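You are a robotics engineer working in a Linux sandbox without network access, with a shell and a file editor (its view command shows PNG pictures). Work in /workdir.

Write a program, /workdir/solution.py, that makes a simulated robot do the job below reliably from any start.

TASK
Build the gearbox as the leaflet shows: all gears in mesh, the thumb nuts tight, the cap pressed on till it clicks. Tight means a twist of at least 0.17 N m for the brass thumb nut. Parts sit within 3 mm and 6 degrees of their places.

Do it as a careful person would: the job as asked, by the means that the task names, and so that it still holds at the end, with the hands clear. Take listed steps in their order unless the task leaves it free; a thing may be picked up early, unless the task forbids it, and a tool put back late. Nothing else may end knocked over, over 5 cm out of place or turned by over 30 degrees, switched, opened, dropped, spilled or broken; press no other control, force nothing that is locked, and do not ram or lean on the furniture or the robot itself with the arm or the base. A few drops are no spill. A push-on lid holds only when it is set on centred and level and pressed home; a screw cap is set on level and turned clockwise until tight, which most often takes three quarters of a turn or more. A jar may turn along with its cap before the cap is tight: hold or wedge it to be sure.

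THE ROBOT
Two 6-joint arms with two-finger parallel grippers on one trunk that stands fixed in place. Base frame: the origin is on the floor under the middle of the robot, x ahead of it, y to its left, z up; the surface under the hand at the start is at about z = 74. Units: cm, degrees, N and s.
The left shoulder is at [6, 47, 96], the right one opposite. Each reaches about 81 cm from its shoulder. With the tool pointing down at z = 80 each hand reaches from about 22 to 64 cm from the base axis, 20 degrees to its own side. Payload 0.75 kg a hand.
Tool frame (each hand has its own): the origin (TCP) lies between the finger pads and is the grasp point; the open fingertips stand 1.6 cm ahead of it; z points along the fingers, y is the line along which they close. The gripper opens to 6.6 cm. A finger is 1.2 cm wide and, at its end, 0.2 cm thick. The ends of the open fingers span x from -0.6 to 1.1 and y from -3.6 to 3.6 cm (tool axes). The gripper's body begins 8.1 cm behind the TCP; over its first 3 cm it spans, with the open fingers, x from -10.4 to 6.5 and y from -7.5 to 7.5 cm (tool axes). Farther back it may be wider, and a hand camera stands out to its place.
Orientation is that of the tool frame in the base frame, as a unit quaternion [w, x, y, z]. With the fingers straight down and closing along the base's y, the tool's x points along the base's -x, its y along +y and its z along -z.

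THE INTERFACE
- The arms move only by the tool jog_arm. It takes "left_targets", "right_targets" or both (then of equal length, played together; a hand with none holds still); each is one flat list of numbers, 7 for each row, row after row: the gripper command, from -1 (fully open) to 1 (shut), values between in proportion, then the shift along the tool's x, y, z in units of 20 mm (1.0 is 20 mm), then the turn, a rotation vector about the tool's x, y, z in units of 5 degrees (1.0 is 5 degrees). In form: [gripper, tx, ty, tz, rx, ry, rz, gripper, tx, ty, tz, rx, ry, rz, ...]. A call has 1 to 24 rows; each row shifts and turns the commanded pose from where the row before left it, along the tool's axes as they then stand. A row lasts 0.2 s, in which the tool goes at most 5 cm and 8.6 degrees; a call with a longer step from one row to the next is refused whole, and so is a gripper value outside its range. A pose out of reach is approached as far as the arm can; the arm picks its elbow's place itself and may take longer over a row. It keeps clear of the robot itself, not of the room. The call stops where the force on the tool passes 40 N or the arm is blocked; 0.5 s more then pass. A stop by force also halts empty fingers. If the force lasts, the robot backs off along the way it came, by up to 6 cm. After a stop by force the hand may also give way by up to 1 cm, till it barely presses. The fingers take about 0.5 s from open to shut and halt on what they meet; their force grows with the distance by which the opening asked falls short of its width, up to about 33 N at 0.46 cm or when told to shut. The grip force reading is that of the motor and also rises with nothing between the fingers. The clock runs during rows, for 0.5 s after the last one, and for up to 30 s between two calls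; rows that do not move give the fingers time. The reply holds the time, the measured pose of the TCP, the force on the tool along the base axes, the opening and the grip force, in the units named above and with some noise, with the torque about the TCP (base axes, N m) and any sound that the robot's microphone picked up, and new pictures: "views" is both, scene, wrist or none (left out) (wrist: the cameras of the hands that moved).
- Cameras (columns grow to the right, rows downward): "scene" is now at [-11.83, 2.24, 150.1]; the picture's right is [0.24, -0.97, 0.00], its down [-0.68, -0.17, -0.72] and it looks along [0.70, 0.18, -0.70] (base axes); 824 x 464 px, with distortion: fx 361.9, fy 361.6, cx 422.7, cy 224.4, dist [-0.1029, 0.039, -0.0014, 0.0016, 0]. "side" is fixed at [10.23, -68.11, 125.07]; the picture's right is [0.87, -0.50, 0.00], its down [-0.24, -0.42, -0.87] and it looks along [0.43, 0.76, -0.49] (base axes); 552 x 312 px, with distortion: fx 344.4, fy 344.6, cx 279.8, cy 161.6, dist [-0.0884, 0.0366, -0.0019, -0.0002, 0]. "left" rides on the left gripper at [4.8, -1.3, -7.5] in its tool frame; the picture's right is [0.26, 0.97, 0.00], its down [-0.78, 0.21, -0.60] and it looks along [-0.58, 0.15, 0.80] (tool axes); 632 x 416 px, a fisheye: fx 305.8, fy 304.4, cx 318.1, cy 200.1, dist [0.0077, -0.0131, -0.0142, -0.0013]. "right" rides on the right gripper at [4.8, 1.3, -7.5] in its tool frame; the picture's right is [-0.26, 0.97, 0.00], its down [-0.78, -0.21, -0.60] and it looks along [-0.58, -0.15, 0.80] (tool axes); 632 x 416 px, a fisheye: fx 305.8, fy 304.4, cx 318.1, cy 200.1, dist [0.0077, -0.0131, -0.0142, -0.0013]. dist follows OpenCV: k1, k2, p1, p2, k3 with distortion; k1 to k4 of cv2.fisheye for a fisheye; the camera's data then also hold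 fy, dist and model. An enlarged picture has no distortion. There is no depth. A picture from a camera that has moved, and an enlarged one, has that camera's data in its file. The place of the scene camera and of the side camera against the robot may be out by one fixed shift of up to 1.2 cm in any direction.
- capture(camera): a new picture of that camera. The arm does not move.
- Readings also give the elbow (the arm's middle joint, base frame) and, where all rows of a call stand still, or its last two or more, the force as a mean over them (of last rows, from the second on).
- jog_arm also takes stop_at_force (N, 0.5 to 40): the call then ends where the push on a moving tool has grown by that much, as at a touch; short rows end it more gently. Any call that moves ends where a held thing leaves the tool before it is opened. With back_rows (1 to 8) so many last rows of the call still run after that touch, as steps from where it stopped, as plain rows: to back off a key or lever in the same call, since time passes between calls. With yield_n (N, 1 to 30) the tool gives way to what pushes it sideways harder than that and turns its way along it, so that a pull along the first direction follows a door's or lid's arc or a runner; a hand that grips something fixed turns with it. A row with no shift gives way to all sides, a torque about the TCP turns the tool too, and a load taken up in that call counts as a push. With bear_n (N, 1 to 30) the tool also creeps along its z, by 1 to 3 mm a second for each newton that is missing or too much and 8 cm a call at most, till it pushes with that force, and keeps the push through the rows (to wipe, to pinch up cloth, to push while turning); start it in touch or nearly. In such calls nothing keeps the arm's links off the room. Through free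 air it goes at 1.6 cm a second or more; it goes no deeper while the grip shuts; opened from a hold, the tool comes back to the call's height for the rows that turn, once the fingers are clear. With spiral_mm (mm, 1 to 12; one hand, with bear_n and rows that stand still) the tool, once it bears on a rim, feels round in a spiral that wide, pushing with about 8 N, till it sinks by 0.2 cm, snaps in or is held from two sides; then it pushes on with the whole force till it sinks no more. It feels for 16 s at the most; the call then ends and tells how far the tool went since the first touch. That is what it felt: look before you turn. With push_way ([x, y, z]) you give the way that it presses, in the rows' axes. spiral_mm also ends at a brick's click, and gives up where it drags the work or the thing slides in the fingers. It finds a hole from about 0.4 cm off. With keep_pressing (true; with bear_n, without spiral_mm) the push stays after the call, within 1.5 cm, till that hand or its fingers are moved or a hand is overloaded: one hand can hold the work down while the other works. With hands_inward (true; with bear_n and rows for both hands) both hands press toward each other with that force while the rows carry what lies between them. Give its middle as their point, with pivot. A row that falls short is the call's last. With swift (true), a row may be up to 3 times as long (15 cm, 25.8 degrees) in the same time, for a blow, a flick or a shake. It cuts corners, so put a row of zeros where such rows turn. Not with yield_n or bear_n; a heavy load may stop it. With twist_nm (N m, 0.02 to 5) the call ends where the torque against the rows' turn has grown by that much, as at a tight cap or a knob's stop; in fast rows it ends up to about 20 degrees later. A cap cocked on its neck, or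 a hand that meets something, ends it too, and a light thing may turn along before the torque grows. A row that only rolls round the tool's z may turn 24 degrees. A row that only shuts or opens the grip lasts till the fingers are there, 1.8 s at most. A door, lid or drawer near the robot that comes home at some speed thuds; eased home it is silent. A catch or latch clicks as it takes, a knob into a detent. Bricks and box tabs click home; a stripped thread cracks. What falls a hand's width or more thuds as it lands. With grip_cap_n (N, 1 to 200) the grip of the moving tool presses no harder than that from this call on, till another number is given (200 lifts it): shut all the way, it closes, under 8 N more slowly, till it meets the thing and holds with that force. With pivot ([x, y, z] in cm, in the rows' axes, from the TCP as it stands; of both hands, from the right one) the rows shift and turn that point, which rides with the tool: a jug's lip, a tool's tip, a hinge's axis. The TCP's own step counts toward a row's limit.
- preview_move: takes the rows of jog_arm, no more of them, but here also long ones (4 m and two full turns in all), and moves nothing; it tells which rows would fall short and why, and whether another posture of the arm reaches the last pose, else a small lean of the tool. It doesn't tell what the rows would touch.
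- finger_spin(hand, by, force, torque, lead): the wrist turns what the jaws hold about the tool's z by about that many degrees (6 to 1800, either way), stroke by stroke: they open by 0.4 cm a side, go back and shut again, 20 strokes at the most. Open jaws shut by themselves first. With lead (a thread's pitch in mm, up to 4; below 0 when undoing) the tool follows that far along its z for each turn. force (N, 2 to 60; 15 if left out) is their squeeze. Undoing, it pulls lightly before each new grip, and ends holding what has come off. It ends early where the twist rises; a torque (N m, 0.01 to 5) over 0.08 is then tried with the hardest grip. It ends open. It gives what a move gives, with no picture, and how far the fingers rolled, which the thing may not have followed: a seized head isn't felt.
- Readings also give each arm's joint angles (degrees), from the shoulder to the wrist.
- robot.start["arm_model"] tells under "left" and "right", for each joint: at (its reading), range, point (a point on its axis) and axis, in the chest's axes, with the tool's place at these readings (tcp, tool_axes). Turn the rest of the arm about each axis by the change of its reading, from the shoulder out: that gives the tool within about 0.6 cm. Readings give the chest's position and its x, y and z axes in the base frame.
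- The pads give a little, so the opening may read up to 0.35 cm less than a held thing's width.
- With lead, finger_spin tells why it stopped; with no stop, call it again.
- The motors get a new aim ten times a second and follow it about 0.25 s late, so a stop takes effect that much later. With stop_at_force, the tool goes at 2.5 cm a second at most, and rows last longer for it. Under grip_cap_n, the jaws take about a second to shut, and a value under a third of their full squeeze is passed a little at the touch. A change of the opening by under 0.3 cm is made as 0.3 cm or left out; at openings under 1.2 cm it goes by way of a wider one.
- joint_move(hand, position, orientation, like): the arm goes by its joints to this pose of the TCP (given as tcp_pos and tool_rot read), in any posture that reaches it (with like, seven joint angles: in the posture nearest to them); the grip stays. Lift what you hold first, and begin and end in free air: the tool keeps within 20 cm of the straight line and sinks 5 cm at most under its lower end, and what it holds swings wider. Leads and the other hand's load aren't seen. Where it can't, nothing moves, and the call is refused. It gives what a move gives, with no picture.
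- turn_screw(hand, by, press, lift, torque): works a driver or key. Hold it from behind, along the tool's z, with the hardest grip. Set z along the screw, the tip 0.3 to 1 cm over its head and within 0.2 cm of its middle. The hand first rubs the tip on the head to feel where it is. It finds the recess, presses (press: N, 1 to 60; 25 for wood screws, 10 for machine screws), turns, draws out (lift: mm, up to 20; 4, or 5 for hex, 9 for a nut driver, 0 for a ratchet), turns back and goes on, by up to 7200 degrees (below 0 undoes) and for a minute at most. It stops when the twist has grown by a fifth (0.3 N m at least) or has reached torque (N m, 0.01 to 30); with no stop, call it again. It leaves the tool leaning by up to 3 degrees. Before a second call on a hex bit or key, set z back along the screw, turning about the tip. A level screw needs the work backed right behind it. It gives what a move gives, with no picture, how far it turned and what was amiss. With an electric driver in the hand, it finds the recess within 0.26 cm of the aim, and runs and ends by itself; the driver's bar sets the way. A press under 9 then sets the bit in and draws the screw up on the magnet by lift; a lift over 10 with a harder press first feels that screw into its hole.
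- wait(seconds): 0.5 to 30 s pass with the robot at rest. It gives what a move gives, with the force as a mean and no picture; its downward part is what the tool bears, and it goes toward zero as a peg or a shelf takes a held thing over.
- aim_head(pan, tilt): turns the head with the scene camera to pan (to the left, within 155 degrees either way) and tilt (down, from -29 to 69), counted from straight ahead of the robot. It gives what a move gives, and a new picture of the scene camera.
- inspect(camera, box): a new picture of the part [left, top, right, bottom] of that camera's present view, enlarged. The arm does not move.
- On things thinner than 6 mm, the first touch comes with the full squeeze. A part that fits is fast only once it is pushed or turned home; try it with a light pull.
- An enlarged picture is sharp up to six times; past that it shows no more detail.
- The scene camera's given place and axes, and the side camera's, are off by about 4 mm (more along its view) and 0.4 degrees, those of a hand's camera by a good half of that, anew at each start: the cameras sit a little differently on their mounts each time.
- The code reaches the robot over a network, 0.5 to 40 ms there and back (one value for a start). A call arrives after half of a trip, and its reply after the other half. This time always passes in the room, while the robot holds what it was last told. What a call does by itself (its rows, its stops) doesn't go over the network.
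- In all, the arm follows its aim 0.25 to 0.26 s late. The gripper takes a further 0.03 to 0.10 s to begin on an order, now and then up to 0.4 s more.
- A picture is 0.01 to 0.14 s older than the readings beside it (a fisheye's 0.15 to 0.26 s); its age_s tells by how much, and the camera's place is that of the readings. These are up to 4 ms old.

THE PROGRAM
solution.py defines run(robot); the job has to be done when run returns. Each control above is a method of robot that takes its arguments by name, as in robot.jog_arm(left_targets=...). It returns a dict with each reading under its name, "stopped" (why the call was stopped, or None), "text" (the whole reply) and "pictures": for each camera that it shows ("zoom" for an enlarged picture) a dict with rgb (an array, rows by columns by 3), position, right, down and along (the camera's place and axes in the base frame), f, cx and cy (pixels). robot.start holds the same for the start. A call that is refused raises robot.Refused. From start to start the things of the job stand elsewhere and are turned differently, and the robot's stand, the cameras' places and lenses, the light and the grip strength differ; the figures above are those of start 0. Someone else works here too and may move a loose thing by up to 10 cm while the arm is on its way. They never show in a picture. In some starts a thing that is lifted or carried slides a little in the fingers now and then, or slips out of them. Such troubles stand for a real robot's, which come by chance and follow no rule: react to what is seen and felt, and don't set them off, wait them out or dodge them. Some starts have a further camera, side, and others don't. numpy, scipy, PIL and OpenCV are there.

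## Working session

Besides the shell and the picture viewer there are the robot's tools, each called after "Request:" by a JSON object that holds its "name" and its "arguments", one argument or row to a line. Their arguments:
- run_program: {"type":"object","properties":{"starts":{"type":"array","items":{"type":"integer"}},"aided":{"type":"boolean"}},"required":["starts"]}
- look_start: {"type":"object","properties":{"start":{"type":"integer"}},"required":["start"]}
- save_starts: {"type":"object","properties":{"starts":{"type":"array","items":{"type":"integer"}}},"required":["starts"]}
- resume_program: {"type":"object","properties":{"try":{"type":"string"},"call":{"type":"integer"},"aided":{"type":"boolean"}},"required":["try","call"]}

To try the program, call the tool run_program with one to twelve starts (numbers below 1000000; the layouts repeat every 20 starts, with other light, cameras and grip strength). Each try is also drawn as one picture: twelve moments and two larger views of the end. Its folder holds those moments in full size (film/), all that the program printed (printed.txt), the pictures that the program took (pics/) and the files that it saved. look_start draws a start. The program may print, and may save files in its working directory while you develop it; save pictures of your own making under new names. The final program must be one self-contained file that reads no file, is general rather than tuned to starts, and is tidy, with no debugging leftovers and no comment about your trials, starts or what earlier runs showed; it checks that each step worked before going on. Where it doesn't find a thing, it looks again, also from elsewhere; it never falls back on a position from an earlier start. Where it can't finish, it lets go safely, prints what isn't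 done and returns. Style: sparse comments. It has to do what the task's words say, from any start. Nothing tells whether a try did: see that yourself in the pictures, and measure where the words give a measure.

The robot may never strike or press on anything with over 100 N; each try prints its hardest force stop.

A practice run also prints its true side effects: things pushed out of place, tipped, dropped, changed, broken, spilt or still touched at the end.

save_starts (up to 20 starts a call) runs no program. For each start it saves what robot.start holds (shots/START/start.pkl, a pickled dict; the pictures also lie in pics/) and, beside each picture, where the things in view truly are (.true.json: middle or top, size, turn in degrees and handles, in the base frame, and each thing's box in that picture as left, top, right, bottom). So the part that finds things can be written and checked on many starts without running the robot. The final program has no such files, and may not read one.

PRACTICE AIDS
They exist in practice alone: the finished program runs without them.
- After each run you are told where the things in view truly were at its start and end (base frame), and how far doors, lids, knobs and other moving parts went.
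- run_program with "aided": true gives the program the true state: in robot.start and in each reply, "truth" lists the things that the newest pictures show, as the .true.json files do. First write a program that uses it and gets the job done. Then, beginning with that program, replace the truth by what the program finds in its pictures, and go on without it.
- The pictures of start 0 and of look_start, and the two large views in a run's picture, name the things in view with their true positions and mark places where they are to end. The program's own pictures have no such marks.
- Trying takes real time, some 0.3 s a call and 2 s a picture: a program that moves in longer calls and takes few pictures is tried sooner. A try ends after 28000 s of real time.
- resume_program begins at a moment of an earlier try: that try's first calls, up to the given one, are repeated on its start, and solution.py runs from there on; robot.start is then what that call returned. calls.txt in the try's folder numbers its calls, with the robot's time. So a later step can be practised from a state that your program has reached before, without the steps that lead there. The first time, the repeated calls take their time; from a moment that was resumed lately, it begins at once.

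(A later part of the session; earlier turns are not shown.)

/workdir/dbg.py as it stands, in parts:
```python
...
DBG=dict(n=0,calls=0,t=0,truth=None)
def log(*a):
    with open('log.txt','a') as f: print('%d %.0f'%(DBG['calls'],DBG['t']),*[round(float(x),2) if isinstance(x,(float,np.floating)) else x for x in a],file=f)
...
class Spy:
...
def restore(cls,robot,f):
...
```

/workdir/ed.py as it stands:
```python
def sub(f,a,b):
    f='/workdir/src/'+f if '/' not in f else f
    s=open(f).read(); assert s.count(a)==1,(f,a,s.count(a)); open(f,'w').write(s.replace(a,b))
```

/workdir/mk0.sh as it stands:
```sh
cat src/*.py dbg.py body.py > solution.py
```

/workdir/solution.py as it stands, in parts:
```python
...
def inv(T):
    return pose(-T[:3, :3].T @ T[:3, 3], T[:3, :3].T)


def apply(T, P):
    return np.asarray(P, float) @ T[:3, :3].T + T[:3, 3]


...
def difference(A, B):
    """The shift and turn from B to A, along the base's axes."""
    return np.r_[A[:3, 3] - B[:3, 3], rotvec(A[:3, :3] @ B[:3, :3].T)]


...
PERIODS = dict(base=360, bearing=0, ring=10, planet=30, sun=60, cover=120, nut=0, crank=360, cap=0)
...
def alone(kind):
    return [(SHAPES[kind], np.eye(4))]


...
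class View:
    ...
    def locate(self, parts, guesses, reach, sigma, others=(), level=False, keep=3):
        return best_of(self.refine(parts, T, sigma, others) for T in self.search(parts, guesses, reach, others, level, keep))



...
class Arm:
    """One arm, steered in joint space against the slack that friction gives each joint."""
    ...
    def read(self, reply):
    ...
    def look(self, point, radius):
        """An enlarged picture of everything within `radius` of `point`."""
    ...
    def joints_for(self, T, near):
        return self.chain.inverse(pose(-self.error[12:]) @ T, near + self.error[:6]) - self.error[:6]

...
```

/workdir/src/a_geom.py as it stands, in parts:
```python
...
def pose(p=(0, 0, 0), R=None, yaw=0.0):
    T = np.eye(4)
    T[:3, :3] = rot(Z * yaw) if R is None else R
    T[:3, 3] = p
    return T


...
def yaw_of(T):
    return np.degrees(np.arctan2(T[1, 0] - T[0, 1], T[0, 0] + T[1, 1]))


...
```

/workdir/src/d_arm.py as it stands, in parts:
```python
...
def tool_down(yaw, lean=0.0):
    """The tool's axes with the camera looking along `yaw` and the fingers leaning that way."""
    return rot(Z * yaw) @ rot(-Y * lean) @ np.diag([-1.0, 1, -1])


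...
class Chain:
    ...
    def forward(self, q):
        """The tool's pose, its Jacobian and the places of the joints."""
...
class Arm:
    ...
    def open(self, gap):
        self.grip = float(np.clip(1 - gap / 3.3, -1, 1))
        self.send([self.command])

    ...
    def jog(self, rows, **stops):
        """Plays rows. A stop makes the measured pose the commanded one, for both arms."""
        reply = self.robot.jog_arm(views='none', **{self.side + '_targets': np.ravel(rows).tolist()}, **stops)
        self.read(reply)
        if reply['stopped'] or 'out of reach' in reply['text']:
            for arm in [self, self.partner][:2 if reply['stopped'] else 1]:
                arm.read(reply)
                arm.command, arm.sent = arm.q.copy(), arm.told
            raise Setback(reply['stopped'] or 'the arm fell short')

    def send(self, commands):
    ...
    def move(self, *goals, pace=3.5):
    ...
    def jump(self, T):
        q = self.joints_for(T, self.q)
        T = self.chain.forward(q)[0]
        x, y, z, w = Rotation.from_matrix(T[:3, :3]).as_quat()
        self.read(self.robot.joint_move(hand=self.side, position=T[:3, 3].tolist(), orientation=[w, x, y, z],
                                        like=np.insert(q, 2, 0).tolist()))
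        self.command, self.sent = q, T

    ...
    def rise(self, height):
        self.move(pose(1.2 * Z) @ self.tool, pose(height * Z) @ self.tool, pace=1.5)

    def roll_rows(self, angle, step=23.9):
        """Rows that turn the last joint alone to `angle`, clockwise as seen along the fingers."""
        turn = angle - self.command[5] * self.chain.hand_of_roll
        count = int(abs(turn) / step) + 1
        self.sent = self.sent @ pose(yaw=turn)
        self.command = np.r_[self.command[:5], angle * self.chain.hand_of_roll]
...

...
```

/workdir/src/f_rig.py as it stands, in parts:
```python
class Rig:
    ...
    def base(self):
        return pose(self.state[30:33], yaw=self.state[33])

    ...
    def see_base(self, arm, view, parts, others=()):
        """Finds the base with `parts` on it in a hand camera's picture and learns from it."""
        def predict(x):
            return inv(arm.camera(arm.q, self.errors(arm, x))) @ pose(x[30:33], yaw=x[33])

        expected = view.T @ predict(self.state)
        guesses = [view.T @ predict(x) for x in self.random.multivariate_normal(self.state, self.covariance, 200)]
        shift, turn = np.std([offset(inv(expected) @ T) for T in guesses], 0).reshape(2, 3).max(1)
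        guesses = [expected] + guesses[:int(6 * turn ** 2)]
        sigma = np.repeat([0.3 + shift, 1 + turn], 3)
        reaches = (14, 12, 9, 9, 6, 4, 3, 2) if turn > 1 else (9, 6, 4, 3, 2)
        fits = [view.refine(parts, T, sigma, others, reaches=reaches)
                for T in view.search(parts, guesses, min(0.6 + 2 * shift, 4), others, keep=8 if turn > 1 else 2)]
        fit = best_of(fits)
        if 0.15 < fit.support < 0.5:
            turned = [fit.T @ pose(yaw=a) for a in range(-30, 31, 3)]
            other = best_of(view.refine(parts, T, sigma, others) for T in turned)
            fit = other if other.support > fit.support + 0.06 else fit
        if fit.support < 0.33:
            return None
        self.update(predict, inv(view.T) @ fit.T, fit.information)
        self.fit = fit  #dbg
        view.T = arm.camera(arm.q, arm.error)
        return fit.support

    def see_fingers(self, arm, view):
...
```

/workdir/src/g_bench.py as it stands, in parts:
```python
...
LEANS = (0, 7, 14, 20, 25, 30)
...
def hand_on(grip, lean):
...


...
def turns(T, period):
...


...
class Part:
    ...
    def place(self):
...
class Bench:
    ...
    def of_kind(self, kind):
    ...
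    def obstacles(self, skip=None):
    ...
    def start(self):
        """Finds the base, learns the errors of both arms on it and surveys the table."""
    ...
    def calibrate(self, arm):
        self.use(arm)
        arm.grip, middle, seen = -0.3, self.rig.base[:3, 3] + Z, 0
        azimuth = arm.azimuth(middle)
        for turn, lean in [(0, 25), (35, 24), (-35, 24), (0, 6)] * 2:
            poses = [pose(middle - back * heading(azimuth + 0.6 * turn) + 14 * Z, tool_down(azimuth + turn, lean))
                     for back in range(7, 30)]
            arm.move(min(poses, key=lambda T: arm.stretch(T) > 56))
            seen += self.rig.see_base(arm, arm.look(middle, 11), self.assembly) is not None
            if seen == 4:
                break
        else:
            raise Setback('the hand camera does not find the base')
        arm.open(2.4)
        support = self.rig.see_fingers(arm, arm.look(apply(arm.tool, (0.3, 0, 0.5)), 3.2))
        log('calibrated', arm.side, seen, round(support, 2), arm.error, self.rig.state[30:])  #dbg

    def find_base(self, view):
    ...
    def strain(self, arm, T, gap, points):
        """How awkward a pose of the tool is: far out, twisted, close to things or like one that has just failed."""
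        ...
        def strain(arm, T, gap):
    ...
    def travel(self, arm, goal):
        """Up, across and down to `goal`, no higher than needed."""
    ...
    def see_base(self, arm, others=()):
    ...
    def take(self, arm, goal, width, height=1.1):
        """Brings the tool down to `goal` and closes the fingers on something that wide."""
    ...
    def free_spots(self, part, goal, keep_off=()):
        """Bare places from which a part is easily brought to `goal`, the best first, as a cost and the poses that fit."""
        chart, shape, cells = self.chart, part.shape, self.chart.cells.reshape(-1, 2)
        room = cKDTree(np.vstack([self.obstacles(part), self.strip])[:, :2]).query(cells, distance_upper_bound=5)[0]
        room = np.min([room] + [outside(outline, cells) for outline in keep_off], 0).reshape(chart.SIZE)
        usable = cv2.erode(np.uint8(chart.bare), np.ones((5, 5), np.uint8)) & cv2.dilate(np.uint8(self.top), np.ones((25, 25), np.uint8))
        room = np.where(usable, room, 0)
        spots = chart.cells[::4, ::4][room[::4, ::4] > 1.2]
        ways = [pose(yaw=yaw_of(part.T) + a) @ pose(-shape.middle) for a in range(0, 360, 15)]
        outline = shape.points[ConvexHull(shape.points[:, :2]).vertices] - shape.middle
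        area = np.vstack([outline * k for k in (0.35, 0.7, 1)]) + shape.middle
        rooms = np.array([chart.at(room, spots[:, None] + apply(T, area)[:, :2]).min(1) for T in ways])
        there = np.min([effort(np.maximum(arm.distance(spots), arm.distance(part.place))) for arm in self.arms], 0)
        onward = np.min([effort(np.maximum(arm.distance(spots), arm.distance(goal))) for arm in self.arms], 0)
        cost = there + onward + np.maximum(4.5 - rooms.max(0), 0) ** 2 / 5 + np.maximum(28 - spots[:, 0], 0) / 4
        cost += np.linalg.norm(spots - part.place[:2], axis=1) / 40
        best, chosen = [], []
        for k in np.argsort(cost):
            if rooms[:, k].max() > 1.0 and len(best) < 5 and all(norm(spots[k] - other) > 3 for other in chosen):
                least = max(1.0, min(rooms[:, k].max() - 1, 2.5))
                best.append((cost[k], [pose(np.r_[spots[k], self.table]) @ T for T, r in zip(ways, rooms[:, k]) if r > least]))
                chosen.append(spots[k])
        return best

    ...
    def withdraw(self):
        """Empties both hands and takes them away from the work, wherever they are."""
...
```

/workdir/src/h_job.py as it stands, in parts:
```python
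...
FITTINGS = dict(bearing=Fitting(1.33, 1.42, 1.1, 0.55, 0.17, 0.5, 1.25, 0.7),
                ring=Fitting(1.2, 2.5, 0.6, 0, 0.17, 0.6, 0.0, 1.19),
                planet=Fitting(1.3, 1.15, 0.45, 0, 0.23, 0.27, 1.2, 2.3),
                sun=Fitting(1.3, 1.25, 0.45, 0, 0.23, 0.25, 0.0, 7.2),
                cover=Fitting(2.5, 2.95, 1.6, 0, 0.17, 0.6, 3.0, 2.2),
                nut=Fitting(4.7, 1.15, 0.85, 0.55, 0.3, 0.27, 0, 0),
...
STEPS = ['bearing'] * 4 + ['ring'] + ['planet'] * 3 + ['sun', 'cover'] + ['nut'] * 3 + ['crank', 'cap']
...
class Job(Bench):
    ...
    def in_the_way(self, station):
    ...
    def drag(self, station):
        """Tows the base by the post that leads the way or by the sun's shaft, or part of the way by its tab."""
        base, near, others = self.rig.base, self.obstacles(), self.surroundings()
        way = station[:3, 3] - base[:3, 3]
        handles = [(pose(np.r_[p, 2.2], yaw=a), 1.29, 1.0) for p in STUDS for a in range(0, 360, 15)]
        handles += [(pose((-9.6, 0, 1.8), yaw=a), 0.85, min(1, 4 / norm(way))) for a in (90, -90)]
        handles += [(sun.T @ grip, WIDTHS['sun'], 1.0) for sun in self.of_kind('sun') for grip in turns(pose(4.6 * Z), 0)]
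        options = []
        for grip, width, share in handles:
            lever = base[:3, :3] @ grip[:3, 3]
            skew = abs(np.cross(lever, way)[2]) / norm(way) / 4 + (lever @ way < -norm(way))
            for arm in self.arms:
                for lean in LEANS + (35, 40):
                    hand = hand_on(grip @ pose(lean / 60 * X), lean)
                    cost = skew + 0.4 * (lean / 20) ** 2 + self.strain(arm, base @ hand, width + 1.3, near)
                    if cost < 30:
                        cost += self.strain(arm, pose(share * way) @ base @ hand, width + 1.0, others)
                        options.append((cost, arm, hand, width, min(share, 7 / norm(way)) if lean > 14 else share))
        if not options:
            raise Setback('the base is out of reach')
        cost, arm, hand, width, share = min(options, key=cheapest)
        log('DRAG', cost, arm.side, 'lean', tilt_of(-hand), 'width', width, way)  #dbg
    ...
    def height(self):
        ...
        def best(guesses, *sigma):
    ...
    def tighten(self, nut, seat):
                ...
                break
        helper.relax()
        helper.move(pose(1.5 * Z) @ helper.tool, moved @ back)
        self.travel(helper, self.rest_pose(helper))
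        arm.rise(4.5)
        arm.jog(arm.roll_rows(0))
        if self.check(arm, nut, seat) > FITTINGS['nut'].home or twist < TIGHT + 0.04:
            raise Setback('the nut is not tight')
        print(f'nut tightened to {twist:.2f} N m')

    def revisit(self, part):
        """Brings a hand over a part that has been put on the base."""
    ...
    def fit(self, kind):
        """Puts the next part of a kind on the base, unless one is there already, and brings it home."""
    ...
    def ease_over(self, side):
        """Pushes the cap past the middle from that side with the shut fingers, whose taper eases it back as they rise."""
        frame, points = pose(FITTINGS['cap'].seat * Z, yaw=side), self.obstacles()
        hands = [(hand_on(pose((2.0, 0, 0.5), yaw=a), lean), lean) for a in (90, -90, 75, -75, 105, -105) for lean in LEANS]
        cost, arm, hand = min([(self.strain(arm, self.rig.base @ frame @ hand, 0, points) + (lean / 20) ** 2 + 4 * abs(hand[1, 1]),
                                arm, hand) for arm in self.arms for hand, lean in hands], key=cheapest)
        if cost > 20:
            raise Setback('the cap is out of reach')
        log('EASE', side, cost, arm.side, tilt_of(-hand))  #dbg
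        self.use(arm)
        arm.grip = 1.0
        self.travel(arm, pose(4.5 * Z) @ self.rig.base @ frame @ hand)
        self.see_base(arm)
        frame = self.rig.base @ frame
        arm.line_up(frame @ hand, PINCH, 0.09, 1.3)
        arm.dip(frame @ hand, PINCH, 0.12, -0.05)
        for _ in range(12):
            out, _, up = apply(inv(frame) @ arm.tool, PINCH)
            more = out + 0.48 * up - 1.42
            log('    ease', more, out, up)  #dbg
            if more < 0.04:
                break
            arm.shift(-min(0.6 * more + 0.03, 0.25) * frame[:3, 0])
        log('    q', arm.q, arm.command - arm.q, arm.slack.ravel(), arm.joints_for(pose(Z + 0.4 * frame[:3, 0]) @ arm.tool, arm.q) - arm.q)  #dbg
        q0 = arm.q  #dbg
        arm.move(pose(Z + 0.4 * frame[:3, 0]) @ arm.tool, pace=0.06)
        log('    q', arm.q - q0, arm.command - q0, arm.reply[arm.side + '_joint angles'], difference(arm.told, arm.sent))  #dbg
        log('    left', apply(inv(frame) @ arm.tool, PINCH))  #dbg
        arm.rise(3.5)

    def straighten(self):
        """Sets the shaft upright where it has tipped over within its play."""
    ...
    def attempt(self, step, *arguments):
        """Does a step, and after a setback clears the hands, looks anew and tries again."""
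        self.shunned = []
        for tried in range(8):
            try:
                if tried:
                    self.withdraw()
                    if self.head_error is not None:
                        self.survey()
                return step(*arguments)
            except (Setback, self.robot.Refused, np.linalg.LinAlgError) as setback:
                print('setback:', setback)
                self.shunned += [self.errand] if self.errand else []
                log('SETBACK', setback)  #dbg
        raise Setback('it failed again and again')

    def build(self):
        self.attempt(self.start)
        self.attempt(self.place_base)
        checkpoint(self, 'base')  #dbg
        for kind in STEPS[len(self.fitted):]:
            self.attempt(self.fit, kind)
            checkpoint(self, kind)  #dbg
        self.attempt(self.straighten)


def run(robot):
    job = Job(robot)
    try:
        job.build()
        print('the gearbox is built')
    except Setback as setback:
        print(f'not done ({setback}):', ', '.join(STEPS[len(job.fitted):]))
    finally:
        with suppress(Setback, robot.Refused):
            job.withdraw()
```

```bash
cd /workdir && cat > body.py <<'E'
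_run=run
def probe(arm,tag):
    out=[]
    for sg in (1,-1,1,-1):
        c=arm.command+sg*np.array([4,4,4,4,4,4])*(0.5 if not out else 1)
        arm.send(np.linspace(arm.command,c,7)[1:]); arm.send([arm.command]*2)
        out.append(arm.command-arm.q)
    arm.send(np.linspace(arm.command,arm.command+2,4)[1:])
    log(tag,arm.side,'pos',out[2],'neg',out[3],'mid',(out[2]+out[3])/2)
def run(robot):
    robot=Spy(robot)
    t=robot.start['t']; f={359:'044_start165/cp_0330',481:'044_start175/cp_0433',409:'044_start180/cp_0379',1292:'043_start180/cp_1057'}[round(t)]
    job=restore(Job,robot,'/workdir/runs/%s_cap.pkl'%f)
    L,R=job.arms
    PL,PR=pose((38,20,98),tool_down(-30)),pose((38,-24,98),tool_down(30))
    b=job.busy; b.rise(8)
    L.move(PL); R.move(PR)
    for k,edge in enumerate((1,-1)):
        L.jump(PL); R.jump(PR)
        for a in job.arms: a.slack=np.array([[-0.15,-2.3,-0.7,-0.2,-0.4,-0.25],[0.15,-0.35,0.15,0.2,0.2,0.25]])
        R.send(np.linspace(R.command,R.command+edge*3,5)[1:])
        job.busy=L
        hands=[job.rig.base@hand_on(pose((-9.6,0,2.0),yaw=a),0) for a in (90,-90)]
        hand=min(hands,key=lambda T: job.strain(L,T,2.2,job.obstacles()))
        L.grip=1-2.4/3.3
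        job.travel(L,pose(5.5*Z)@hand); job.see_base(L)
        hands=[job.rig.base@hand_on(pose((-9.6,0,2.0),yaw=a),0) for a in (90,-90)]
        hand=min(hands,key=lambda T: job.strain(L,T,2.2,job.obstacles()))
        job.take(L,hand,0.85)
        if k: L.send([L.q+L.slack[0]*np.eye(6)[1]*0.9])
        log('before', L.command-L.q, R.command-R.q)
        try: L.jog(L.roll_rows(L.command[5]*L.chain.hand_of_roll+(24 if k else -24),4),twist_nm=0.04)
        except Setback as e: log('stop',e)
        q0,q1=L.q,R.q
        L.send([L.command]*5); R.send([R.command]*2); L.send([L.command])
        log('drift',L.q-q0,R.q-q1)
        L.open(2.6); L.rise(6); L.move(PL)
        probe(L,'stopped'); probe(R,'stopped')
E
sh mk0.sh
```

```text
(no output)
```

Request:
{"name": "resume_program", "arguments": {
  "try": "043_start180",
  "call": 1057,
  "aided": false
}}

```text
start 180: the program ran to its end; ended at 1392 s after 84 calls; force stops 0; side effects: none; picture: runs/051_start180/film.png
truly, at the start (base frame, cm): gearbox base middle [52.5, 2.8, 76.9], turned -104.0 degrees; skate bearing middle [29.9, -6.8, 75.5], turned -71.0 degrees; skate bearing middle [31.7, -11.9, 75.5], turned -71.0 degrees; skate bearing middle [33.5, -17.0, 75.5], turned -71.0 degrees; skate bearing middle [35.3, -22.1, 75.5], turned -71.0 degrees; ring gear middle [53.2, 27.1, 74.6], turned 171.0 degrees; planet gear middle [30.5, 26.7, 75.1], turned -82.0 degrees; planet gear middle [37.0, 27.5, 75.1], turned -81.0 degrees; planet gear middle [32.6, 5.6, 75.1], turned -35.0 degrees; sun gear middle [40.6, 20.7, 77.6], turned -95.0 degrees; three-armed cover middle [50.9, -17.4, 75.1], turned 94.0 degrees; hand crank middle [31.3, 18.1, 75.7], turned 144.0 degrees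; brass thumb nut middle [39.9, 11.8, 74.8], turned -129.0 degrees; brass thumb nut middle [32.6, -27.4, 74.8], turned -22.0 degrees; brass thumb nut middle [41.7, -15.5, 74.8], turned 31.0 degrees; shaft cap middle [47.5, -26.7, 74.7], turned -155.0 degrees
truly, at the end (base frame, cm): gearbox base middle [39.2, 0.3, 76.9], turned -90.0 degrees; ring gear middle [39.2, -1.1, 75.8], turned 81.0 degrees; planet gear middle [42.8, -1.1, 76.5], turned -41.0 degrees; planet gear middle [37.4, -4.3, 76.5], turned -72.0 degrees; planet gear middle [37.3, 1.9, 76.5], turned -42.0 degrees; sun gear middle [39.2, -1.1, 78.9], turned -93.0 degrees; three-armed cover middle [39.8, -2.2, 77.6], turned 30.0 degrees; hand crank middle [39.4, 1.2, 82.2], turned 86.0 degrees; brass thumb nut middle [41.2, 2.5, 79.5], turned 170.0 degrees; brass thumb nut middle [41.3, -4.8, 79.5], turned -2.0 degrees; brass thumb nut middle [35.0, -1.1, 79.5], turned -2.0 degrees; shaft cap middle [39.3, -1.1, 82.4], turned -114.0 degrees; burnt nozzle middle [35.0, 35.5, 76.4], turned -90.0 degrees; steel thumb nut middle [46.5, 40.9, 82.6], turned -90.0 degrees; bearing stand middle [32.5, -14.8, 74.8], turned -70.0 degrees; nozzle stand middle [35.0, 35.5, 75.2], turned -90.0 degrees
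```

```bash
cd /workdir && grep -v -E " line | dip | travel " runs/051_start180/log.txt | cut -c1-230; grep -h -E "stroke|twist|STOPPED|SETBACK" runs/043_start180/log.txt | cut -c1-230 | tail -32
```

```text
1066 1304  base 0.57 [-0.01 -0.12 -0.43]
1076 1314  gap 0.97 [1.29 0.18 1.73]
1076 1314 before [ 0.11  0.49 -0.18 -0.13  0.05 -0.02] [ 0.22 -0.14  0.17 -0.01  0.35  0.44]
1077 1315   STOPPED jog_arm stopped in row 3 (left hand): the torque grew by the amount asked; the commanded pose is now the measured one
1077 1315 stop stopped in row 3 (left hand): the torque grew by the amount asked; the commanded pose is now the measured one
1080 1318 drift [-0.01  0.01 -0.02  0.01 -0.01 -0.28] [-0.    0.01  0.02 -0.   -0.01 -0.  ]
1092 1334 stopped left pos [ 0.52  0.9   0.3  -0.03  0.14  1.45] neg [ 0.29 -0.95 -0.33 -0.49 -0.23  1.02] mid [ 0.4  -0.03 -0.02 -0.26 -0.04  1.24]
1101 1346 stopped right pos [0.1  0.49 0.54 0.08 0.02 0.15] neg [-0.19 -1.39 -0.37 -0.3  -0.34  0.04] mid [-0.04 -0.45  0.09 -0.11 -0.16  0.09]
1107 1352  base 0.59 [ 0.03  0.02 -0.07]
1115 1360  gap 0.97 [ 1.9  -1.36  2.31]
1116 1361 before [-0.01 -2.04 -0.04 -0.01  0.03 -0.  ] [-0.16 -2.12 -0.89 -0.13 -0.3  -0.27]
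1117 1362   STOPPED jog_arm stopped in row 2 (left hand): the torque grew by the amount asked; the commanded pose is now the measured one
1117 1362 stop stopped in row 2 (left hand): the torque grew by the amount asked; the commanded pose is now the measured one
1120 1365 drift [ 0.01  0.    0.   -0.01  0.02  0.33] [ 0.    0.02 -0.05  0.    0.02  0.  ]
1132 1381 stopped left pos [-0.24  1.18  0.13 -0.05  0.38 -1.29] neg [-0.46 -0.55 -0.92 -0.15 -0.07 -1.7 ] mid [-0.35  0.32 -0.4  -0.1   0.16 -1.49]
1141 1392 stopped right pos [0.08 0.65 0.35 0.12 0.36 0.26] neg [-0.15 -1.33 -0.38  0.03 -0.29 -0.29] mid [-0.04 -0.34 -0.01  0.07  0.03 -0.02]
788 892  stroke 2151.86 2.3 0.02 [41.5   3.08 81.29] [-6.5, -3.3, 9.6]
791 898  stroke 2008.86 2.22 0.0 [41.5   3.03 81.36] [-5.3, -3.1, 9.7]
793 903  stroke 1865.86 2.26 0.04 [41.49  3.09 81.44] [-2.8, -2.4, 9.6]
795 908  stroke 1722.86 2.3 0.01 [41.42  3.14 81.44] [-2.2, -0.5, 9.8]
797 912  stroke 1579.86 2.26 0.06 [41.43  3.11 81.45] [-2.2, -0.7, 10.4]
799 918  stroke 1436.86 2.22 0.09 [41.44  3.1  81.47] [-1.7, -1.1, 10.1]
801 923  stroke 1293.86 2.22 -0.01 [41.37  3.16 81.66] [-1.6, -1.4, 10.6]
804 929  stroke 1150.86 2.3 0.04 [41.43  3.15 81.68] [-0.9, -1.7, 10.7]
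807 935  stroke 1007.86 2.22 0.01 [41.48  3.18 81.5 ] [-0.8, -1.4, 9.3]
809 940  stroke 864.86 2.26 0.06 [41.58  3.05 81.49] [-0.4, -1.2, 9.5]
811 945  stroke 721.86 2.26 0.06 [41.5   3.1  81.48] [-0.2, -0.1, 11.1]
813 950  stroke 578.86 2.26 0.02 [41.47  3.12 81.45] [-0.3, -0.1, 10.4]
815 956  stroke 435.86 2.22 0.04 [41.5   3.11 81.4 ] [1.5, -0.4, 10.0]
817 963  stroke 292.86 2.22 0.07 [41.49  3.12 81.37] [0.7, 0.1, 10.5]
819 971  stroke 149.86 2.26 0.05 [41.48  3.09 81.35] [0.7, 0.3, 10.5]
822 978   STOPPED jog_arm stopped in row 9 (left hand): the torque grew by the amount asked; the commanded pose is now the measured one
837 989  twist 0.0 [0.   0.17 0.19 0.13 0.18 0.22 0.28 0.31] 2.22 28.0 [41.31  2.91 81.43] [3.6, 2.1, 10.0]
905 1078  stroke 2143.02 2.26 0.08 [41.71 -4.15 81.35] [-2.8, 7.1, 14.3]
908 1085  stroke 1976.02 2.22 0.02 [41.68 -4.16 81.43] [-2.3, 5.5, 14.9]
911 1091  stroke 1809.02 2.26 -0.02 [41.71 -4.28 81.5 ] [-2.6, 3.3, 14.1]
913 1096  stroke 1642.02 2.22 0.05 [41.73 -4.23 81.55] [-0.6, 2.2, 13.2]
915 1102  stroke 1475.02 2.3 0.03 [41.74 -4.3  81.48] [-1.0, 1.8, 13.2]
917 1108  stroke 1308.02 2.22 0.04 [41.71 -4.27 81.44] [-1.3, 1.0, 14.9]
920 1113  stroke 1141.02 2.22 0.01 [41.71 -4.34 81.44] [-0.7, 1.5, 13.5]
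922 1119  stroke 974.02 2.26 0.02 [41.77 -4.34 81.49] [0.6, -1.7, 12.8]
924 1125  stroke 807.02 2.22 0.05 [41.71 -4.35 81.51] [-1.5, 0.8, 14.2]
926 1131  stroke 640.02 2.26 0.07 [41.75 -4.38 81.53] [0.8, -0.5, 13.6]
928 1137  stroke 473.02 2.26 0.04 [41.79 -4.41 81.58] [0.2, -0.9, 13.7]
930 1148  stroke 306.02 2.26 0.05 [41.79 -4.33 81.63] [-0.8, -1.0, 13.6]
932 1156  stroke 139.02 2.22 0.02 [41.8  -4.37 81.59] [0.3, 0.2, 12.8]
934 1164   STOPPED jog_arm stopped in row 14 (right hand): the torque grew by the amount asked; the commanded pose is now the measured one
948 1175  twist 0.01 [0.   0.14 0.09 0.05 0.21 0.27 0.29] 2.22 28.1 [41.77 -4.35 81.56] [3.2, -3.8, 12.2]
```

```bash
cd /workdir && python3 - <<'E'
from ed import sub
sub('d_arm.py','''        """Plays rows. A stop makes the measured pose the commanded one, for both arms."""''','''        """Plays rows. After a stop both arms are commanded to stay where they are."""''')
sub('d_arm.py','''                arm.command, arm.sent = arm.q.copy(), arm.told
''','''                arm.command = arm.q + arm.slack.mean(0)
                arm.sent = arm.chain.forward(arm.command)[0]
''')
sub('h_job.py','''        print(f'nut tightened to {twist:.2f} N m')
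''','''        print(f'nut tightened to {twist:.2f} N m')
        self.withdraw()
''')
E
grep -n "self.busy" src/h_job.py
cat > body.py <<'E'
_run=run
def peek(job,tag):
    job.robot.capture(camera='scene')
    t=[t for t in DBG['truth'] if t['name']=='shaft cap']; b=[t for t in DBG['truth'] if t['name']=='gearbox base']
    log('   PEEK',tag,*([t[0]['centre'],t[0]['tilt']] if t else []),*([b[0]['centre'],b[0]['yaw']] if b else []))
def run(robot):
    robot=Spy(robot)
    t=robot.start['t']; f={359:'044_start165/cp_0330',481:'044_start175/cp_0433',409:'044_start180/cp_0379',1292:'043_start180/cp_1057'}[round(t)]
    job=restore(Job,robot,'/workdir/runs/%s_cap.pkl'%f)
    job.withdraw()
    for a in job.arms: a.slack=np.array([[-0.15,-2.6,-0.6,-0.2,-0.4,-0.25],[0.15,-0.55,0.15,0.2,0.2,0.25]])
    cap,=job.of_kind('cap'); way=yaw_of(job.of_kind('crank')[0].T)
    for k in range(4):
        try:
            if k: log('RESET'); job.ease_over(way+180)
            job.straighten(); robot.wait(seconds=8); peek(job,'rest')
        except Setback as e: log('SETBACK',e); job.withdraw()
E
sh mk0.sh
```

```text
198:        self.see_base(self.busy)
201:        view = self.busy.look(apply(T, 6.3 * Z), 2.0)
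454:        arm, part, seat = self.busy, self.pending, self.seat
507:            if self.measure(self.see_base(self.busy), cap) < 0.4:
```

Request:
{"name": "resume_program", "arguments": {
  "try": "043_start180",
  "call": 1057,
  "aided": true
}}

```text
start 180: the program ran to its end; ended at 1465 s after 100 calls; force stops 0; side effects: none; picture: runs/052_start180/film.png
truly, at the start (base frame, cm): gearbox base middle [52.5, 2.8, 76.9], turned -104.0 degrees; skate bearing middle [29.9, -6.8, 75.5], turned -71.0 degrees; skate bearing middle [31.7, -11.9, 75.5], turned -71.0 degrees; skate bearing middle [33.5, -17.0, 75.5], turned -71.0 degrees; skate bearing middle [35.3, -22.1, 75.5], turned -71.0 degrees; ring gear middle [53.2, 27.1, 74.6], turned 171.0 degrees; planet gear middle [30.5, 26.7, 75.1], turned -82.0 degrees; planet gear middle [37.0, 27.5, 75.1], turned -81.0 degrees; planet gear middle [32.6, 5.6, 75.1], turned -35.0 degrees; sun gear middle [40.6, 20.7, 77.6], turned -95.0 degrees; three-armed cover middle [50.9, -17.4, 75.1], turned 94.0 degrees; hand crank middle [31.3, 18.1, 75.7], turned 144.0 degrees; brass thumb nut middle [39.9, 11.8, 74.8], turned -129.0 degrees; brass thumb nut middle [32.6, -27.4, 74.8], turned -22.0 degrees; brass thumb nut middle [41.7, -15.5, 74.8], turned 31.0 degrees; shaft cap middle [47.5, -26.7, 74.7], turned -155.0 degrees
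truly, at the end (base frame, cm): gearbox base middle [39.3, 0.3, 76.9], turned -88.0 degrees; skate bearing middle [37.5, 1.9, 75.7], turned -86.0 degrees; ring gear middle [39.3, -1.1, 75.8], turned 82.0 degrees; planet gear middle [43.0, -1.0, 76.5], turned -42.0 degrees; planet gear middle [37.7, -4.3, 76.5], turned -74.0 degrees; planet gear middle [37.5, 1.9, 76.5], turned -42.0 degrees; sun gear middle [39.4, -1.1, 78.9], turned -87.0 degrees; three-armed cover middle [40.1, -2.2, 77.6], turned 32.0 degrees; hand crank middle [39.3, 1.3, 82.3], turned 92.0 degrees; brass thumb nut middle [41.4, 2.6, 79.5], turned 173.0 degrees; brass thumb nut middle [41.6, -4.7, 79.5], turned 0.0 degrees; brass thumb nut middle [35.2, -1.3, 79.5], turned 0.0 degrees; shaft cap middle [39.4, -1.0, 82.4], turned -107.0 degrees; bearing stand middle [32.5, -14.8, 74.8], turned -70.0 degrees; gearbox leaflet middle [74.6, -5.1, 87.3], turned -90.0 degrees; burnt nozzle middle [35.0, 35.5, 76.4], turned -90.0 degrees
```

```bash
cd /workdir && grep -v -E " travel | base " runs/052_start180/log.txt | cut -c1-230
```

```text
1064 1304  measure cap 0.67 [-0.28  0.04  0.   -0.39 -1.72 -0.  ]
1064 1304   TRUE shaft cap [39.4, -0.8, 82.4] -107.0 tilt 3 [81.7, 83.2]
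1064 1304  lean [-0.28  0.04  7.7 ] 0.28
1064 1304 EASE 172.49 2.82 left 14.0
1069 1317    line [-0.83  0.88] 14.5
1070 1318    line [-0.6  0. ] 11.4
1073 1320  dip [0.62 0.17 0.19]
1073 1320     ease 0.9 2.02 0.62
1074 1321     ease 0.78 2.07 0.27
1075 1321     ease 0.57 1.93 0.14
1076 1322     ease 0.28 1.69 0.02
1077 1323     ease 0.02 1.39 0.1
1077 1323     q [56.52 47.11 60.23 -7.87 66.73 62.84] [ 0.11 -0.27 -1.15 -0.01  0.59  0.04] [-0.15 -2.6  -0.59 -0.36 -0.62 -0.25  0.09 -0.63  0.41  0.2   0.11  0.32] [-0.26 -1.46  0.78  0.09  0.61 -0.41]
1078 1327     q [-0.25 -1.19  1.04  0.38  1.05 -0.74] [-0.41 -4.06  1.19  0.28  0.72 -0.62] [56.3, 45.9, 0.0, 61.3, -7.5, 67.8, 62.1] [-0.45  0.37 -2.76  2.53  1.83 -0.22]
1078 1327     left [2.03 0.31 0.66]
1081 1329  measure cap 0.76 [-0.11  0.04  0.01  0.6  -1.14  0.  ]
1081 1329   TRUE shaft cap [39.4, -1.0, 82.4] -107.0 tilt 2 [81.7, 83.2]
1081 1329  lean [-0.11  0.04  7.71] 0.12
1083 1339   TEXT ['taken']
1083 1339    PEEK rest [39.4, -1.0, 82.4] 2 [39.3, 0.3, 76.9] -88.0
1083 1339 RESET
1083 1339 EASE 1.75 0.77 right 7.0
1088 1351    line [-0.56 -1.34] 14.7
1089 1352    line [ 0.08 -0.29] 11.8
1091 1353  dip [-1.07 -0.41 -3.12]
1091 1353     ease 0.73 2.03 0.24
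1092 1354     ease 0.68 2.03 0.14
1093 1355     ease 0.49 1.85 0.12
1094 1355     ease 0.2 1.58 0.09
1095 1356     ease 0.07 1.45 0.09
1096 1357     ease -0.01 1.36 0.1
1096 1357     q [54.14 46.94 59.43 -3.79 71.5  55.11] [ 0.16 -0.35 -0.95 -0.    0.24  0.31] [-0.34 -1.89 -0.68 -0.18 -0.33 -0.35  0.1  -0.41  0.07  0.23  0.19  0.18] [-0.26 -1.44  0.75  0.04  0.66 -0.34]
1097 1361     q [-0.44 -0.49  1.09 -0.12  0.46 -0.4 ] [-0.6  -3.25  0.78 -0.    0.86 -0.63] [53.7, 46.5, 0.0, 60.5, -3.9, 71.9, 54.7] [-0.42 -0.36 -2.81 -2.27  1.52 -0.03]
1097 1361     left [ 2.16 -0.11  0.01]
1101 1365  measure cap 0.78 [-0.1   0.02  0.    0.32 -1.91 -0.  ]
1101 1365   TRUE shaft cap [39.4, -1.0, 82.4] -107.0 tilt 2 [81.7, 83.2]
1101 1365  lean [-0.1   0.02  7.7 ] 0.1
1103 1376   TEXT ['taken']
1103 1376    PEEK rest [39.4, -1.0, 82.4] 2 [39.3, 0.3, 76.9] -88.0
1103 1376 RESET
1103 1376 EASE 1.75 0.82 right 7.0
1107 1383    line [-0.94 -0.33] 15.0
1108 1383    line [-1.07 -0.27] 14.6
1109 1384    line [-0.72  0.35] 13.5
1112 1386  dip [ 0.03 -2.18 -5.2 ]
1112 1386     ease 0.81 2.22 0.03
1113 1387     ease 0.73 2.2 -0.08
1114 1388     ease 0.42 1.92 -0.17
1115 1388     ease 0.17 1.66 -0.15
1116 1389     ease 0.02 1.51 -0.15
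1116 1389     q [53.91 47.32 59.19 -3.6  71.67 55.08] [ 0.17 -0.41 -0.89 -0.07  0.26  0.35] [-0.15 -2.52 -0.8  -0.29 -0.21 -0.27  0.1  -0.33 -0.15  0.12  0.21  0.29] [-0.27 -1.45  0.77  0.03  0.65 -0.34]
1117 1393     q [-0.32 -1.05  0.63 -0.03  0.54 -0.32] [-0.42 -3.97  0.62 -0.07  0.86 -0.56] [53.6, 46.3, 0.0, 59.8, -3.6, 72.2, 54.8] [-0.34 -0.28 -2.83 -1.98  1.54 -0.08]
1117 1393     left [1.95 0.06 0.54]
1121 1398  measure cap 0.78 [-0.11  0.02  0.    0.47 -1.78 -0.  ]
1121 1398   TRUE shaft cap [39.4, -1.0, 82.4] -107.0 tilt 2 [81.7, 83.2]
1121 1398  lean [-0.11  0.02  7.7 ] 0.11
1123 1408   TEXT ['taken']
1123 1408    PEEK rest [39.4, -1.0, 82.4] 2 [39.3, 0.3, 76.9] -88.0
1123 1408 RESET
1123 1408 EASE 1.75 0.84 right 7.0
1127 1416    line [ 0.42 -0.7 ] 14.8
1128 1417  dip [-0.94  0.57 -0.36]
1128 1417     ease 0.76 1.94 0.51
1129 1418     ease 0.63 1.97 0.17
1130 1418     ease 0.5 1.84 0.16
1131 1419     ease 0.22 1.57 0.15
1132 1420     ease 0.09 1.44 0.14
1133 1421     ease 0.01 1.36 0.15
1133 1421     q [53.99 47.11 59.   -3.44 71.91 54.98] [ 0.18 -0.08 -1.45  0.07  0.61  0.4 ] [-0.16 -2.81 -0.74 -0.29 -0.4  -0.25  0.1  -0.36  0.08  0.21  0.12  0.28] [-0.26 -1.44  0.75  0.03  0.66 -0.34]
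1134 1425     q [-0.25 -1.69  1.4   0.07  0.09 -0.19] [-0.43 -4.17  0.8   0.07  0.78 -0.53] [53.7, 45.4, 0.0, 60.4, -3.4, 72.0, 54.8] [-0.42 -0.27 -2.7  -1.9   1.46 -0.12]
1134 1425     left [ 1.78 -0.14  1.06]
1138 1429  measure cap 0.79 [-0.14  0.08 -0.01  1.95 -0.27  0.  ]
1138 1429   TRUE shaft cap [39.4, -1.0, 82.4] -107.0 tilt 2 [81.7, 83.2]
1138 1429  lean [-0.14  0.08  7.69] 0.16
1138 1429 EASE 152.09 1.46 left 14.0
1143 1443    line [-0.78  0.74] 14.7
1144 1444    line [-0.42  0.62] 13.8
1146 1445  dip [-0.46  1.95 -4.95]
1146 1445     ease 0.78 2.16 0.1
1147 1446     ease 0.57 2.0 -0.02
1148 1446     ease 0.3 1.74 -0.03
1149 1447     ease 0.18 1.57 0.06
1150 1448     ease 0.06 1.43 0.09
1151 1449     ease 0.01 1.38 0.1
1151 1449     q [54.89 44.98 64.23 -3.96 61.16 39.22] [ 0.21 -0.48 -0.43 -0.12 -0.25  0.16] [-0.14 -1.93 -0.72 -0.27 -0.38 -0.22  0.13 -0.43  0.1   0.1   0.03  0.32] [-0.37 -1.19  0.24  0.15  0.9  -0.55]
1152 1453     q [-0.36 -0.09  0.    0.08  1.06 -0.73] [-0.46 -3.12  0.28  0.19  0.93 -0.77] [54.5, 44.9, 0.0, 64.2, -3.9, 62.2, 38.5] [-0.35  0.36 -2.87  2.35  1.59 -0.1 ]
1152 1453     left [1.89 0.31 0.12]
1155 1455  measure cap 0.78 [-0.03  0.03  0.01  0.43 -1.19  0.  ]
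1155 1455   TRUE shaft cap [39.4, -1.0, 82.4] -107.0 tilt 1 [81.7, 83.1]
1155 1455  lean [-0.03  0.03  7.71] 0.04
1157 1465   TEXT ['taken']
1157 1465    PEEK rest [39.4, -1.0, 82.4] 1 [39.3, 0.3, 76.9] -88.0
```

```bash
cd /workdir && grep -l CRASH runs/*/log.txt; python3 - <<'E'
from ed import sub
sub('h_job.py',"""        log('    q', arm.q, arm.command - arm.q, arm.slack.ravel(), arm.joints_for(pose(Z + 0.4 * frame[:3, 0]) @ arm.tool, arm.q) - arm.q)  #dbg
        q0 = arm.q  #dbg
""","")
sub('h_job.py',"""        log('    q', arm.q - q0, arm.command - q0, arm.reply[arm.side + '_joint angles'], difference(arm.told, arm.sent))  #dbg
""","")
sub('h_job.py','''"""Pushes the cap past the middle from that side with the shut fingers, whose taper eases it back as they rise."""''','''"""Pushes the cap past the middle from that side with the shut fingers, and lets it back slowly."""''')
sub('h_job.py',"pose((2.0, 0, 0.5), yaw=a)","pose((2.0, 0, 0.7), yaw=a)")
sub('h_job.py',"""            except (Setback, self.robot.Refused, np.linalg.LinAlgError) as setback:""","""            except (Setback, self.robot.Refused, ValueError) as setback:""")
sub('h_job.py',"""    except Setback as setback:
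        print(f'not done ({setback}):', ', '.join(STEPS[len(job.fitted):]))
""","""    except Exception as reason:
        print(f'not done ({reason}):', ', '.join(STEPS[len(job.fitted):]) or 'setting the shaft upright')
""")
sub('h_job.py',"        for kind in STEPS[len(self.fitted):]:\n","        for kind in STEPS:\n")
sub('g_bench.py',"""        support = self.rig.see_fingers(arm, arm.look(apply(arm.tool, (0.3, 0, 0.5)), 3.2))
        log('calibrated', arm.side, seen, round(support, 2), arm.error, self.rig.state[30:])  #dbg
""","""        self.rig.see_fingers(arm, arm.look(apply(arm.tool, (0.3, 0, 0.5)), 3.2))
        log('calibrated', arm.side, seen, round(self.rig.fit.support, 2), arm.error, self.rig.state[30:])  #dbg
""")
sub('f_rig.py',"""inv(view.T) @ fit.T, fit.information)
        return fit.support
""","""inv(view.T) @ fit.T, fit.information)
""")
E
tail -12 src/f_rig.py
cat > mkfinal.sh <<'E'
cat src/*.py | grep -v '#dbg$' > solution.py
python3 -m py_compile solution.py && python3 lint.py
E
cat > lint.py <<'E'
import ast,re,builtins
src=open('solution.py').read(); t=ast.parse(src)
names=[n.id for n in ast.walk(t) if isinstance(n,ast.Name) and isinstance(n.ctx,ast.Load)]
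attrs=[n.attr for n in ast.walk(t) if isinstance(n,ast.Attribute) and isinstance(n.ctx,ast.Load)]
used=set(names)|set(attrs)
defined=set(dir(builtins))
for n in ast.walk(t):
    if isinstance(n,(ast.FunctionDef,ast.ClassDef)):
        defined.add(n.name)
        if n.name not in used and n.name not in('run','__init__'): print('unused def',n.name)
    if isinstance(n,(ast.Import,ast.ImportFrom)):
        for a in n.names:
            defined.add(a.asname or a.name)
            if (a.asname or a.name) not in used: print('unused import',a.name)
    if isinstance(n,ast.Name) and isinstance(n.ctx,ast.Store): defined.add(n.id)
    if isinstance(n,ast.arg): defined.add(n.arg)
    if isinstance(n,ast.ExceptHandler) and n.name: defined.add(n.name)
    if isinstance(n,ast.Attribute) and isinstance(n.ctx,ast.Store) and n.attr not in used: print('unused attr',n.attr,n.lineno)
    if isinstance(n,ast.FunctionDef):
        L={m.id for m in ast.walk(n) if isinstance(m,ast.Name) and isinstance(m.ctx,ast.Load)}
        for m in ast.walk(n):
            if isinstance(m,ast.Name) and isinstance(m.ctx,ast.Store) and m.id not in L and m.id!='_': print('unused local',n.name,m.id)
            if isinstance(m,ast.arg) and m.arg not in L and m.arg!='self': print('unused arg',n.name,m.arg)
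for n in t.body:
    if isinstance(n,ast.Assign):
        for m in ast.walk(n):
            if isinstance(m,ast.Name) and isinstance(m.ctx,ast.Store) and m.id not in used and m.id!='_': print('unused global',m.id)
print('undefined',set(names)-defined)
lines=src.split('\n'); print(len(lines),'lines; longest',max(map(len,lines)),'; >125:',sum(len(l)>125 for l in lines))
for i,l in enumerate(lines):
    if re.match(r'(class|def|@)',l) and not lines[i-1].startswith('@') and (lines[i-1] or lines[i-2] or not lines[i-3]): print('spacing',i+1,l)
E
sh mkfinal.sh; grep -n '#' solution.py
```

```text
runs/041_start162/log.txt
runs/041_start165/log.txt
runs/041_start166/log.txt
runs/041_start167/log.txt
runs/041_start168/log.txt
runs/041_start169/log.txt
runs/041_start170/log.txt
runs/041_start171/log.txt
runs/041_start172/log.txt
runs/041_start174/log.txt
runs/041_start175/log.txt
runs/041_start178/log.txt
        self.update(predict, inv(view.T) @ fit.T, fit.information)
        self.fit = fit  #dbg
        view.T = arm.camera(arm.q, arm.error)
        return fit.support

    def see_fingers(self, arm, view):
        parts = [(finger, np.eye(4)) for finger in fingers(arm.gap)]
        view.masked[:] = 0
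        fit = view.locate(parts, [arm.tool], 0.8, np.repeat([0.3, 0.5], 3))
        self.fit = fit  #dbg
        if fit.support > 0.4:
            self.update(lambda x: inv(nudge(self.errors(arm, x)[6:12]) @ arm.mount), inv(view.T) @ fit.T, fit.information)
unused arg hides eye
undefined set()
1889 lines; longest 137 ; >125: 9
spacing 300 def best_of(fits):
spacing 480 class Setback(Exception):
785:    # hue and its tolerance, least and most saturation, least and most brightness against the table
1365:# The seat's height on the base; over it, where a part meets its guide, counts as entered, is let go and counts as home;
1366:# how far it may stray on the way down; the opening and the height on the part for pressing it home.
```

```bash
cd /workdir && sed -i '1i\\' src/c_view.py && python3 - <<'E'
s=open('src/c_view.py').read().rstrip('\n')+'\n'; open('src/c_view.py','w').write(s)
s='\n\n'+open('src/d_arm.py').read().lstrip('\n'); open('src/d_arm.py','w').write(s)
E
sh mkfinal.sh; awk 'length>125{print FILENAME":"FNR": "$0}' src/*.py | grep -v '#dbg'
```

```text
unused arg hides eye
undefined set()
1889 lines; longest 137 ; >125: 9
src/g_bench.py:288:         fit = view.locate(alone(part.kind), guesses, 1.5, [0.5, 0.5, 0.15, 0.3, 0.3, 4 if period else 0.01], level=True, keep=4)
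src/g_bench.py:328:         view = arm.look(apply(arm.tool @ arm.held, shape.middle + Z * shape.height / 2), max(shape.radius, shape.height / 2) + 0.8)
src/g_bench.py:369:         usable = cv2.erode(np.uint8(chart.bare), np.ones((5, 5), np.uint8)) & cv2.dilate(np.uint8(self.top), np.ones((25, 25), np.uint8))
src/g_bench.py:384:                 best.append((cost[k], [pose(np.r_[spots[k], self.table]) @ T for T, r in zip(ways, rooms[:, k]) if r > least]))
src/g_bench.py:403:         spots = self.free_spots(part, self.rig.base[:3, 3]) + [(20 * (part.kind == 'bearing') + 2, turns(origin, PERIODS[part.kind]))]
src/h_job.py:63:             cost += sum(1.2 + 0.5 * part.shape.radius for part in self.in_the_way(station)) + 3 * max(front + 6 - place[0], 0)
src/h_job.py:162:         clear = max(FITTINGS[kind].entry + 2.4, self.height() - seat[2, 3] + 1.5 if kind in ('ring', 'cover', 'crank') else 0)
src/h_job.py:292:         """How the free hand gets onto the ring: the cost, a pose outside, the pose there and the stroke left to the other."""
src/h_job.py:475:         cost, arm, hand = min([(self.strain(arm, self.rig.base @ frame @ hand, 0, points) + (lean / 20) ** 2 + 4 * abs(hand[1, 1]),
```

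```bash
cd /workdir && python3 - <<'E'
from ed import sub
sub('g_bench.py',"""        fit = view.locate(alone(part.kind), guesses, 1.5, [0.5, 0.5, 0.15, 0.3, 0.3, 4 if period else 0.01], level=True, keep=4)
""","""        sigma = [0.5, 0.5, 0.15, 0.3, 0.3, 4 if period else 0.01]
        fit = view.locate(alone(part.kind), guesses, 1.5, sigma, level=True, keep=4)
""")
sub('g_bench.py',"""        view = arm.look(apply(arm.tool @ arm.held, shape.middle + Z * shape.height / 2), max(shape.radius, shape.height / 2) + 0.8)
""","""        middle = apply(arm.tool @ arm.held, shape.middle + Z * shape.height / 2)
        view = arm.look(middle, max(shape.radius, shape.height / 2) + 0.8)
""")
sub('g_bench.py',"""        usable = cv2.erode(np.uint8(chart.bare), np.ones((5, 5), np.uint8)) & cv2.dilate(np.uint8(self.top), np.ones((25, 25), np.uint8))
""","""        usable = cv2.erode(np.uint8(chart.bare), np.ones((5, 5), np.uint8))
        usable &= cv2.dilate(np.uint8(self.top), np.ones((25, 25), np.uint8))
""")
sub('g_bench.py',"""                least = max(1.0, min(rooms[:, k].max() - 1, 2.5))
                best.append((cost[k], [pose(np.r_[spots[k], self.table]) @ T for T, r in zip(ways, rooms[:, k]) if r > least]))
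""","""                least, spot = max(1.0, min(rooms[:, k].max() - 1, 2.5)), pose(np.r_[spots[k], self.table])
                best.append((cost[k], [spot @ T for T, r in zip(ways, rooms[:, k]) if r > least]))
""")
sub('g_bench.py',"""        spots = self.free_spots(part, self.rig.base[:3, 3]) + [(20 * (part.kind == 'bearing') + 2, turns(origin, PERIODS[part.kind]))]
""","""        spots = self.free_spots(part, self.rig.base[:3, 3])
        spots.append((20 * (part.kind == 'bearing') + 2, turns(origin, PERIODS[part.kind])))
""")
sub('h_job.py',"""            cost += sum(1.2 + 0.5 * part.shape.radius for part in self.in_the_way(station)) + 3 * max(front + 6 - place[0], 0)
            options.append((cost + 0.08 * shift + 3.0 * (shift > 0), station))
""","""            cost += sum(1.2 + 0.5 * part.shape.radius for part in self.in_the_way(station))
            options.append((cost + 3 * max(front + 6 - place[0], 0) + 0.08 * shift + 3.0 * (shift > 0), station))
""")
sub('h_job.py',"""        clear = max(FITTINGS[kind].entry + 2.4, self.height() - seat[2, 3] + 1.5 if kind in ('ring', 'cover', 'crank') else 0)
""","""        clear = FITTINGS[kind].entry + 2.4
        if kind in ('ring', 'cover', 'crank'):
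            clear = max(clear, self.height() - seat[2, 3] + 1.5)
""")
sub('h_job.py','''"""How the free hand gets onto the ring: the cost, a pose outside, the pose there and the stroke left to the other."""''','''"""How the free hand gets onto the ring: the cost, a pose outside, the pose there and the other's stroke."""''')
sub('h_job.py',"""        hands = [(hand_on(pose((2.0, 0, 0.7), yaw=a), lean), lean) for a in (90, -90, 75, -75, 105, -105) for lean in LEANS]
        cost, arm, hand = min([(self.strain(arm, self.rig.base @ frame @ hand, 0, points) + (lean / 20) ** 2 + 4 * abs(hand[1, 1]),
                                arm, hand) for arm in self.arms for hand, lean in hands], key=cheapest)
""","""        options = []
        for arm, turn, lean in product(self.arms, (90, -90, 75, -75, 105, -105), LEANS):
            hand = hand_on(pose((2.0, 0, 0.7), yaw=turn), lean)
            cost = self.strain(arm, self.rig.base @ frame @ hand, 0, points) + (lean / 20) ** 2 + 4 * abs(hand[1, 1])
            options.append((cost, arm, hand))
        cost, arm, hand = min(options, key=cheapest)
""")
E
sh mkfinal.sh; cp -r src bak/src_053; cp solution.py bak/solution_053.py
```

```text
unused arg hides eye
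undefined set()
1898 lines; longest 125 ; >125: 0
```

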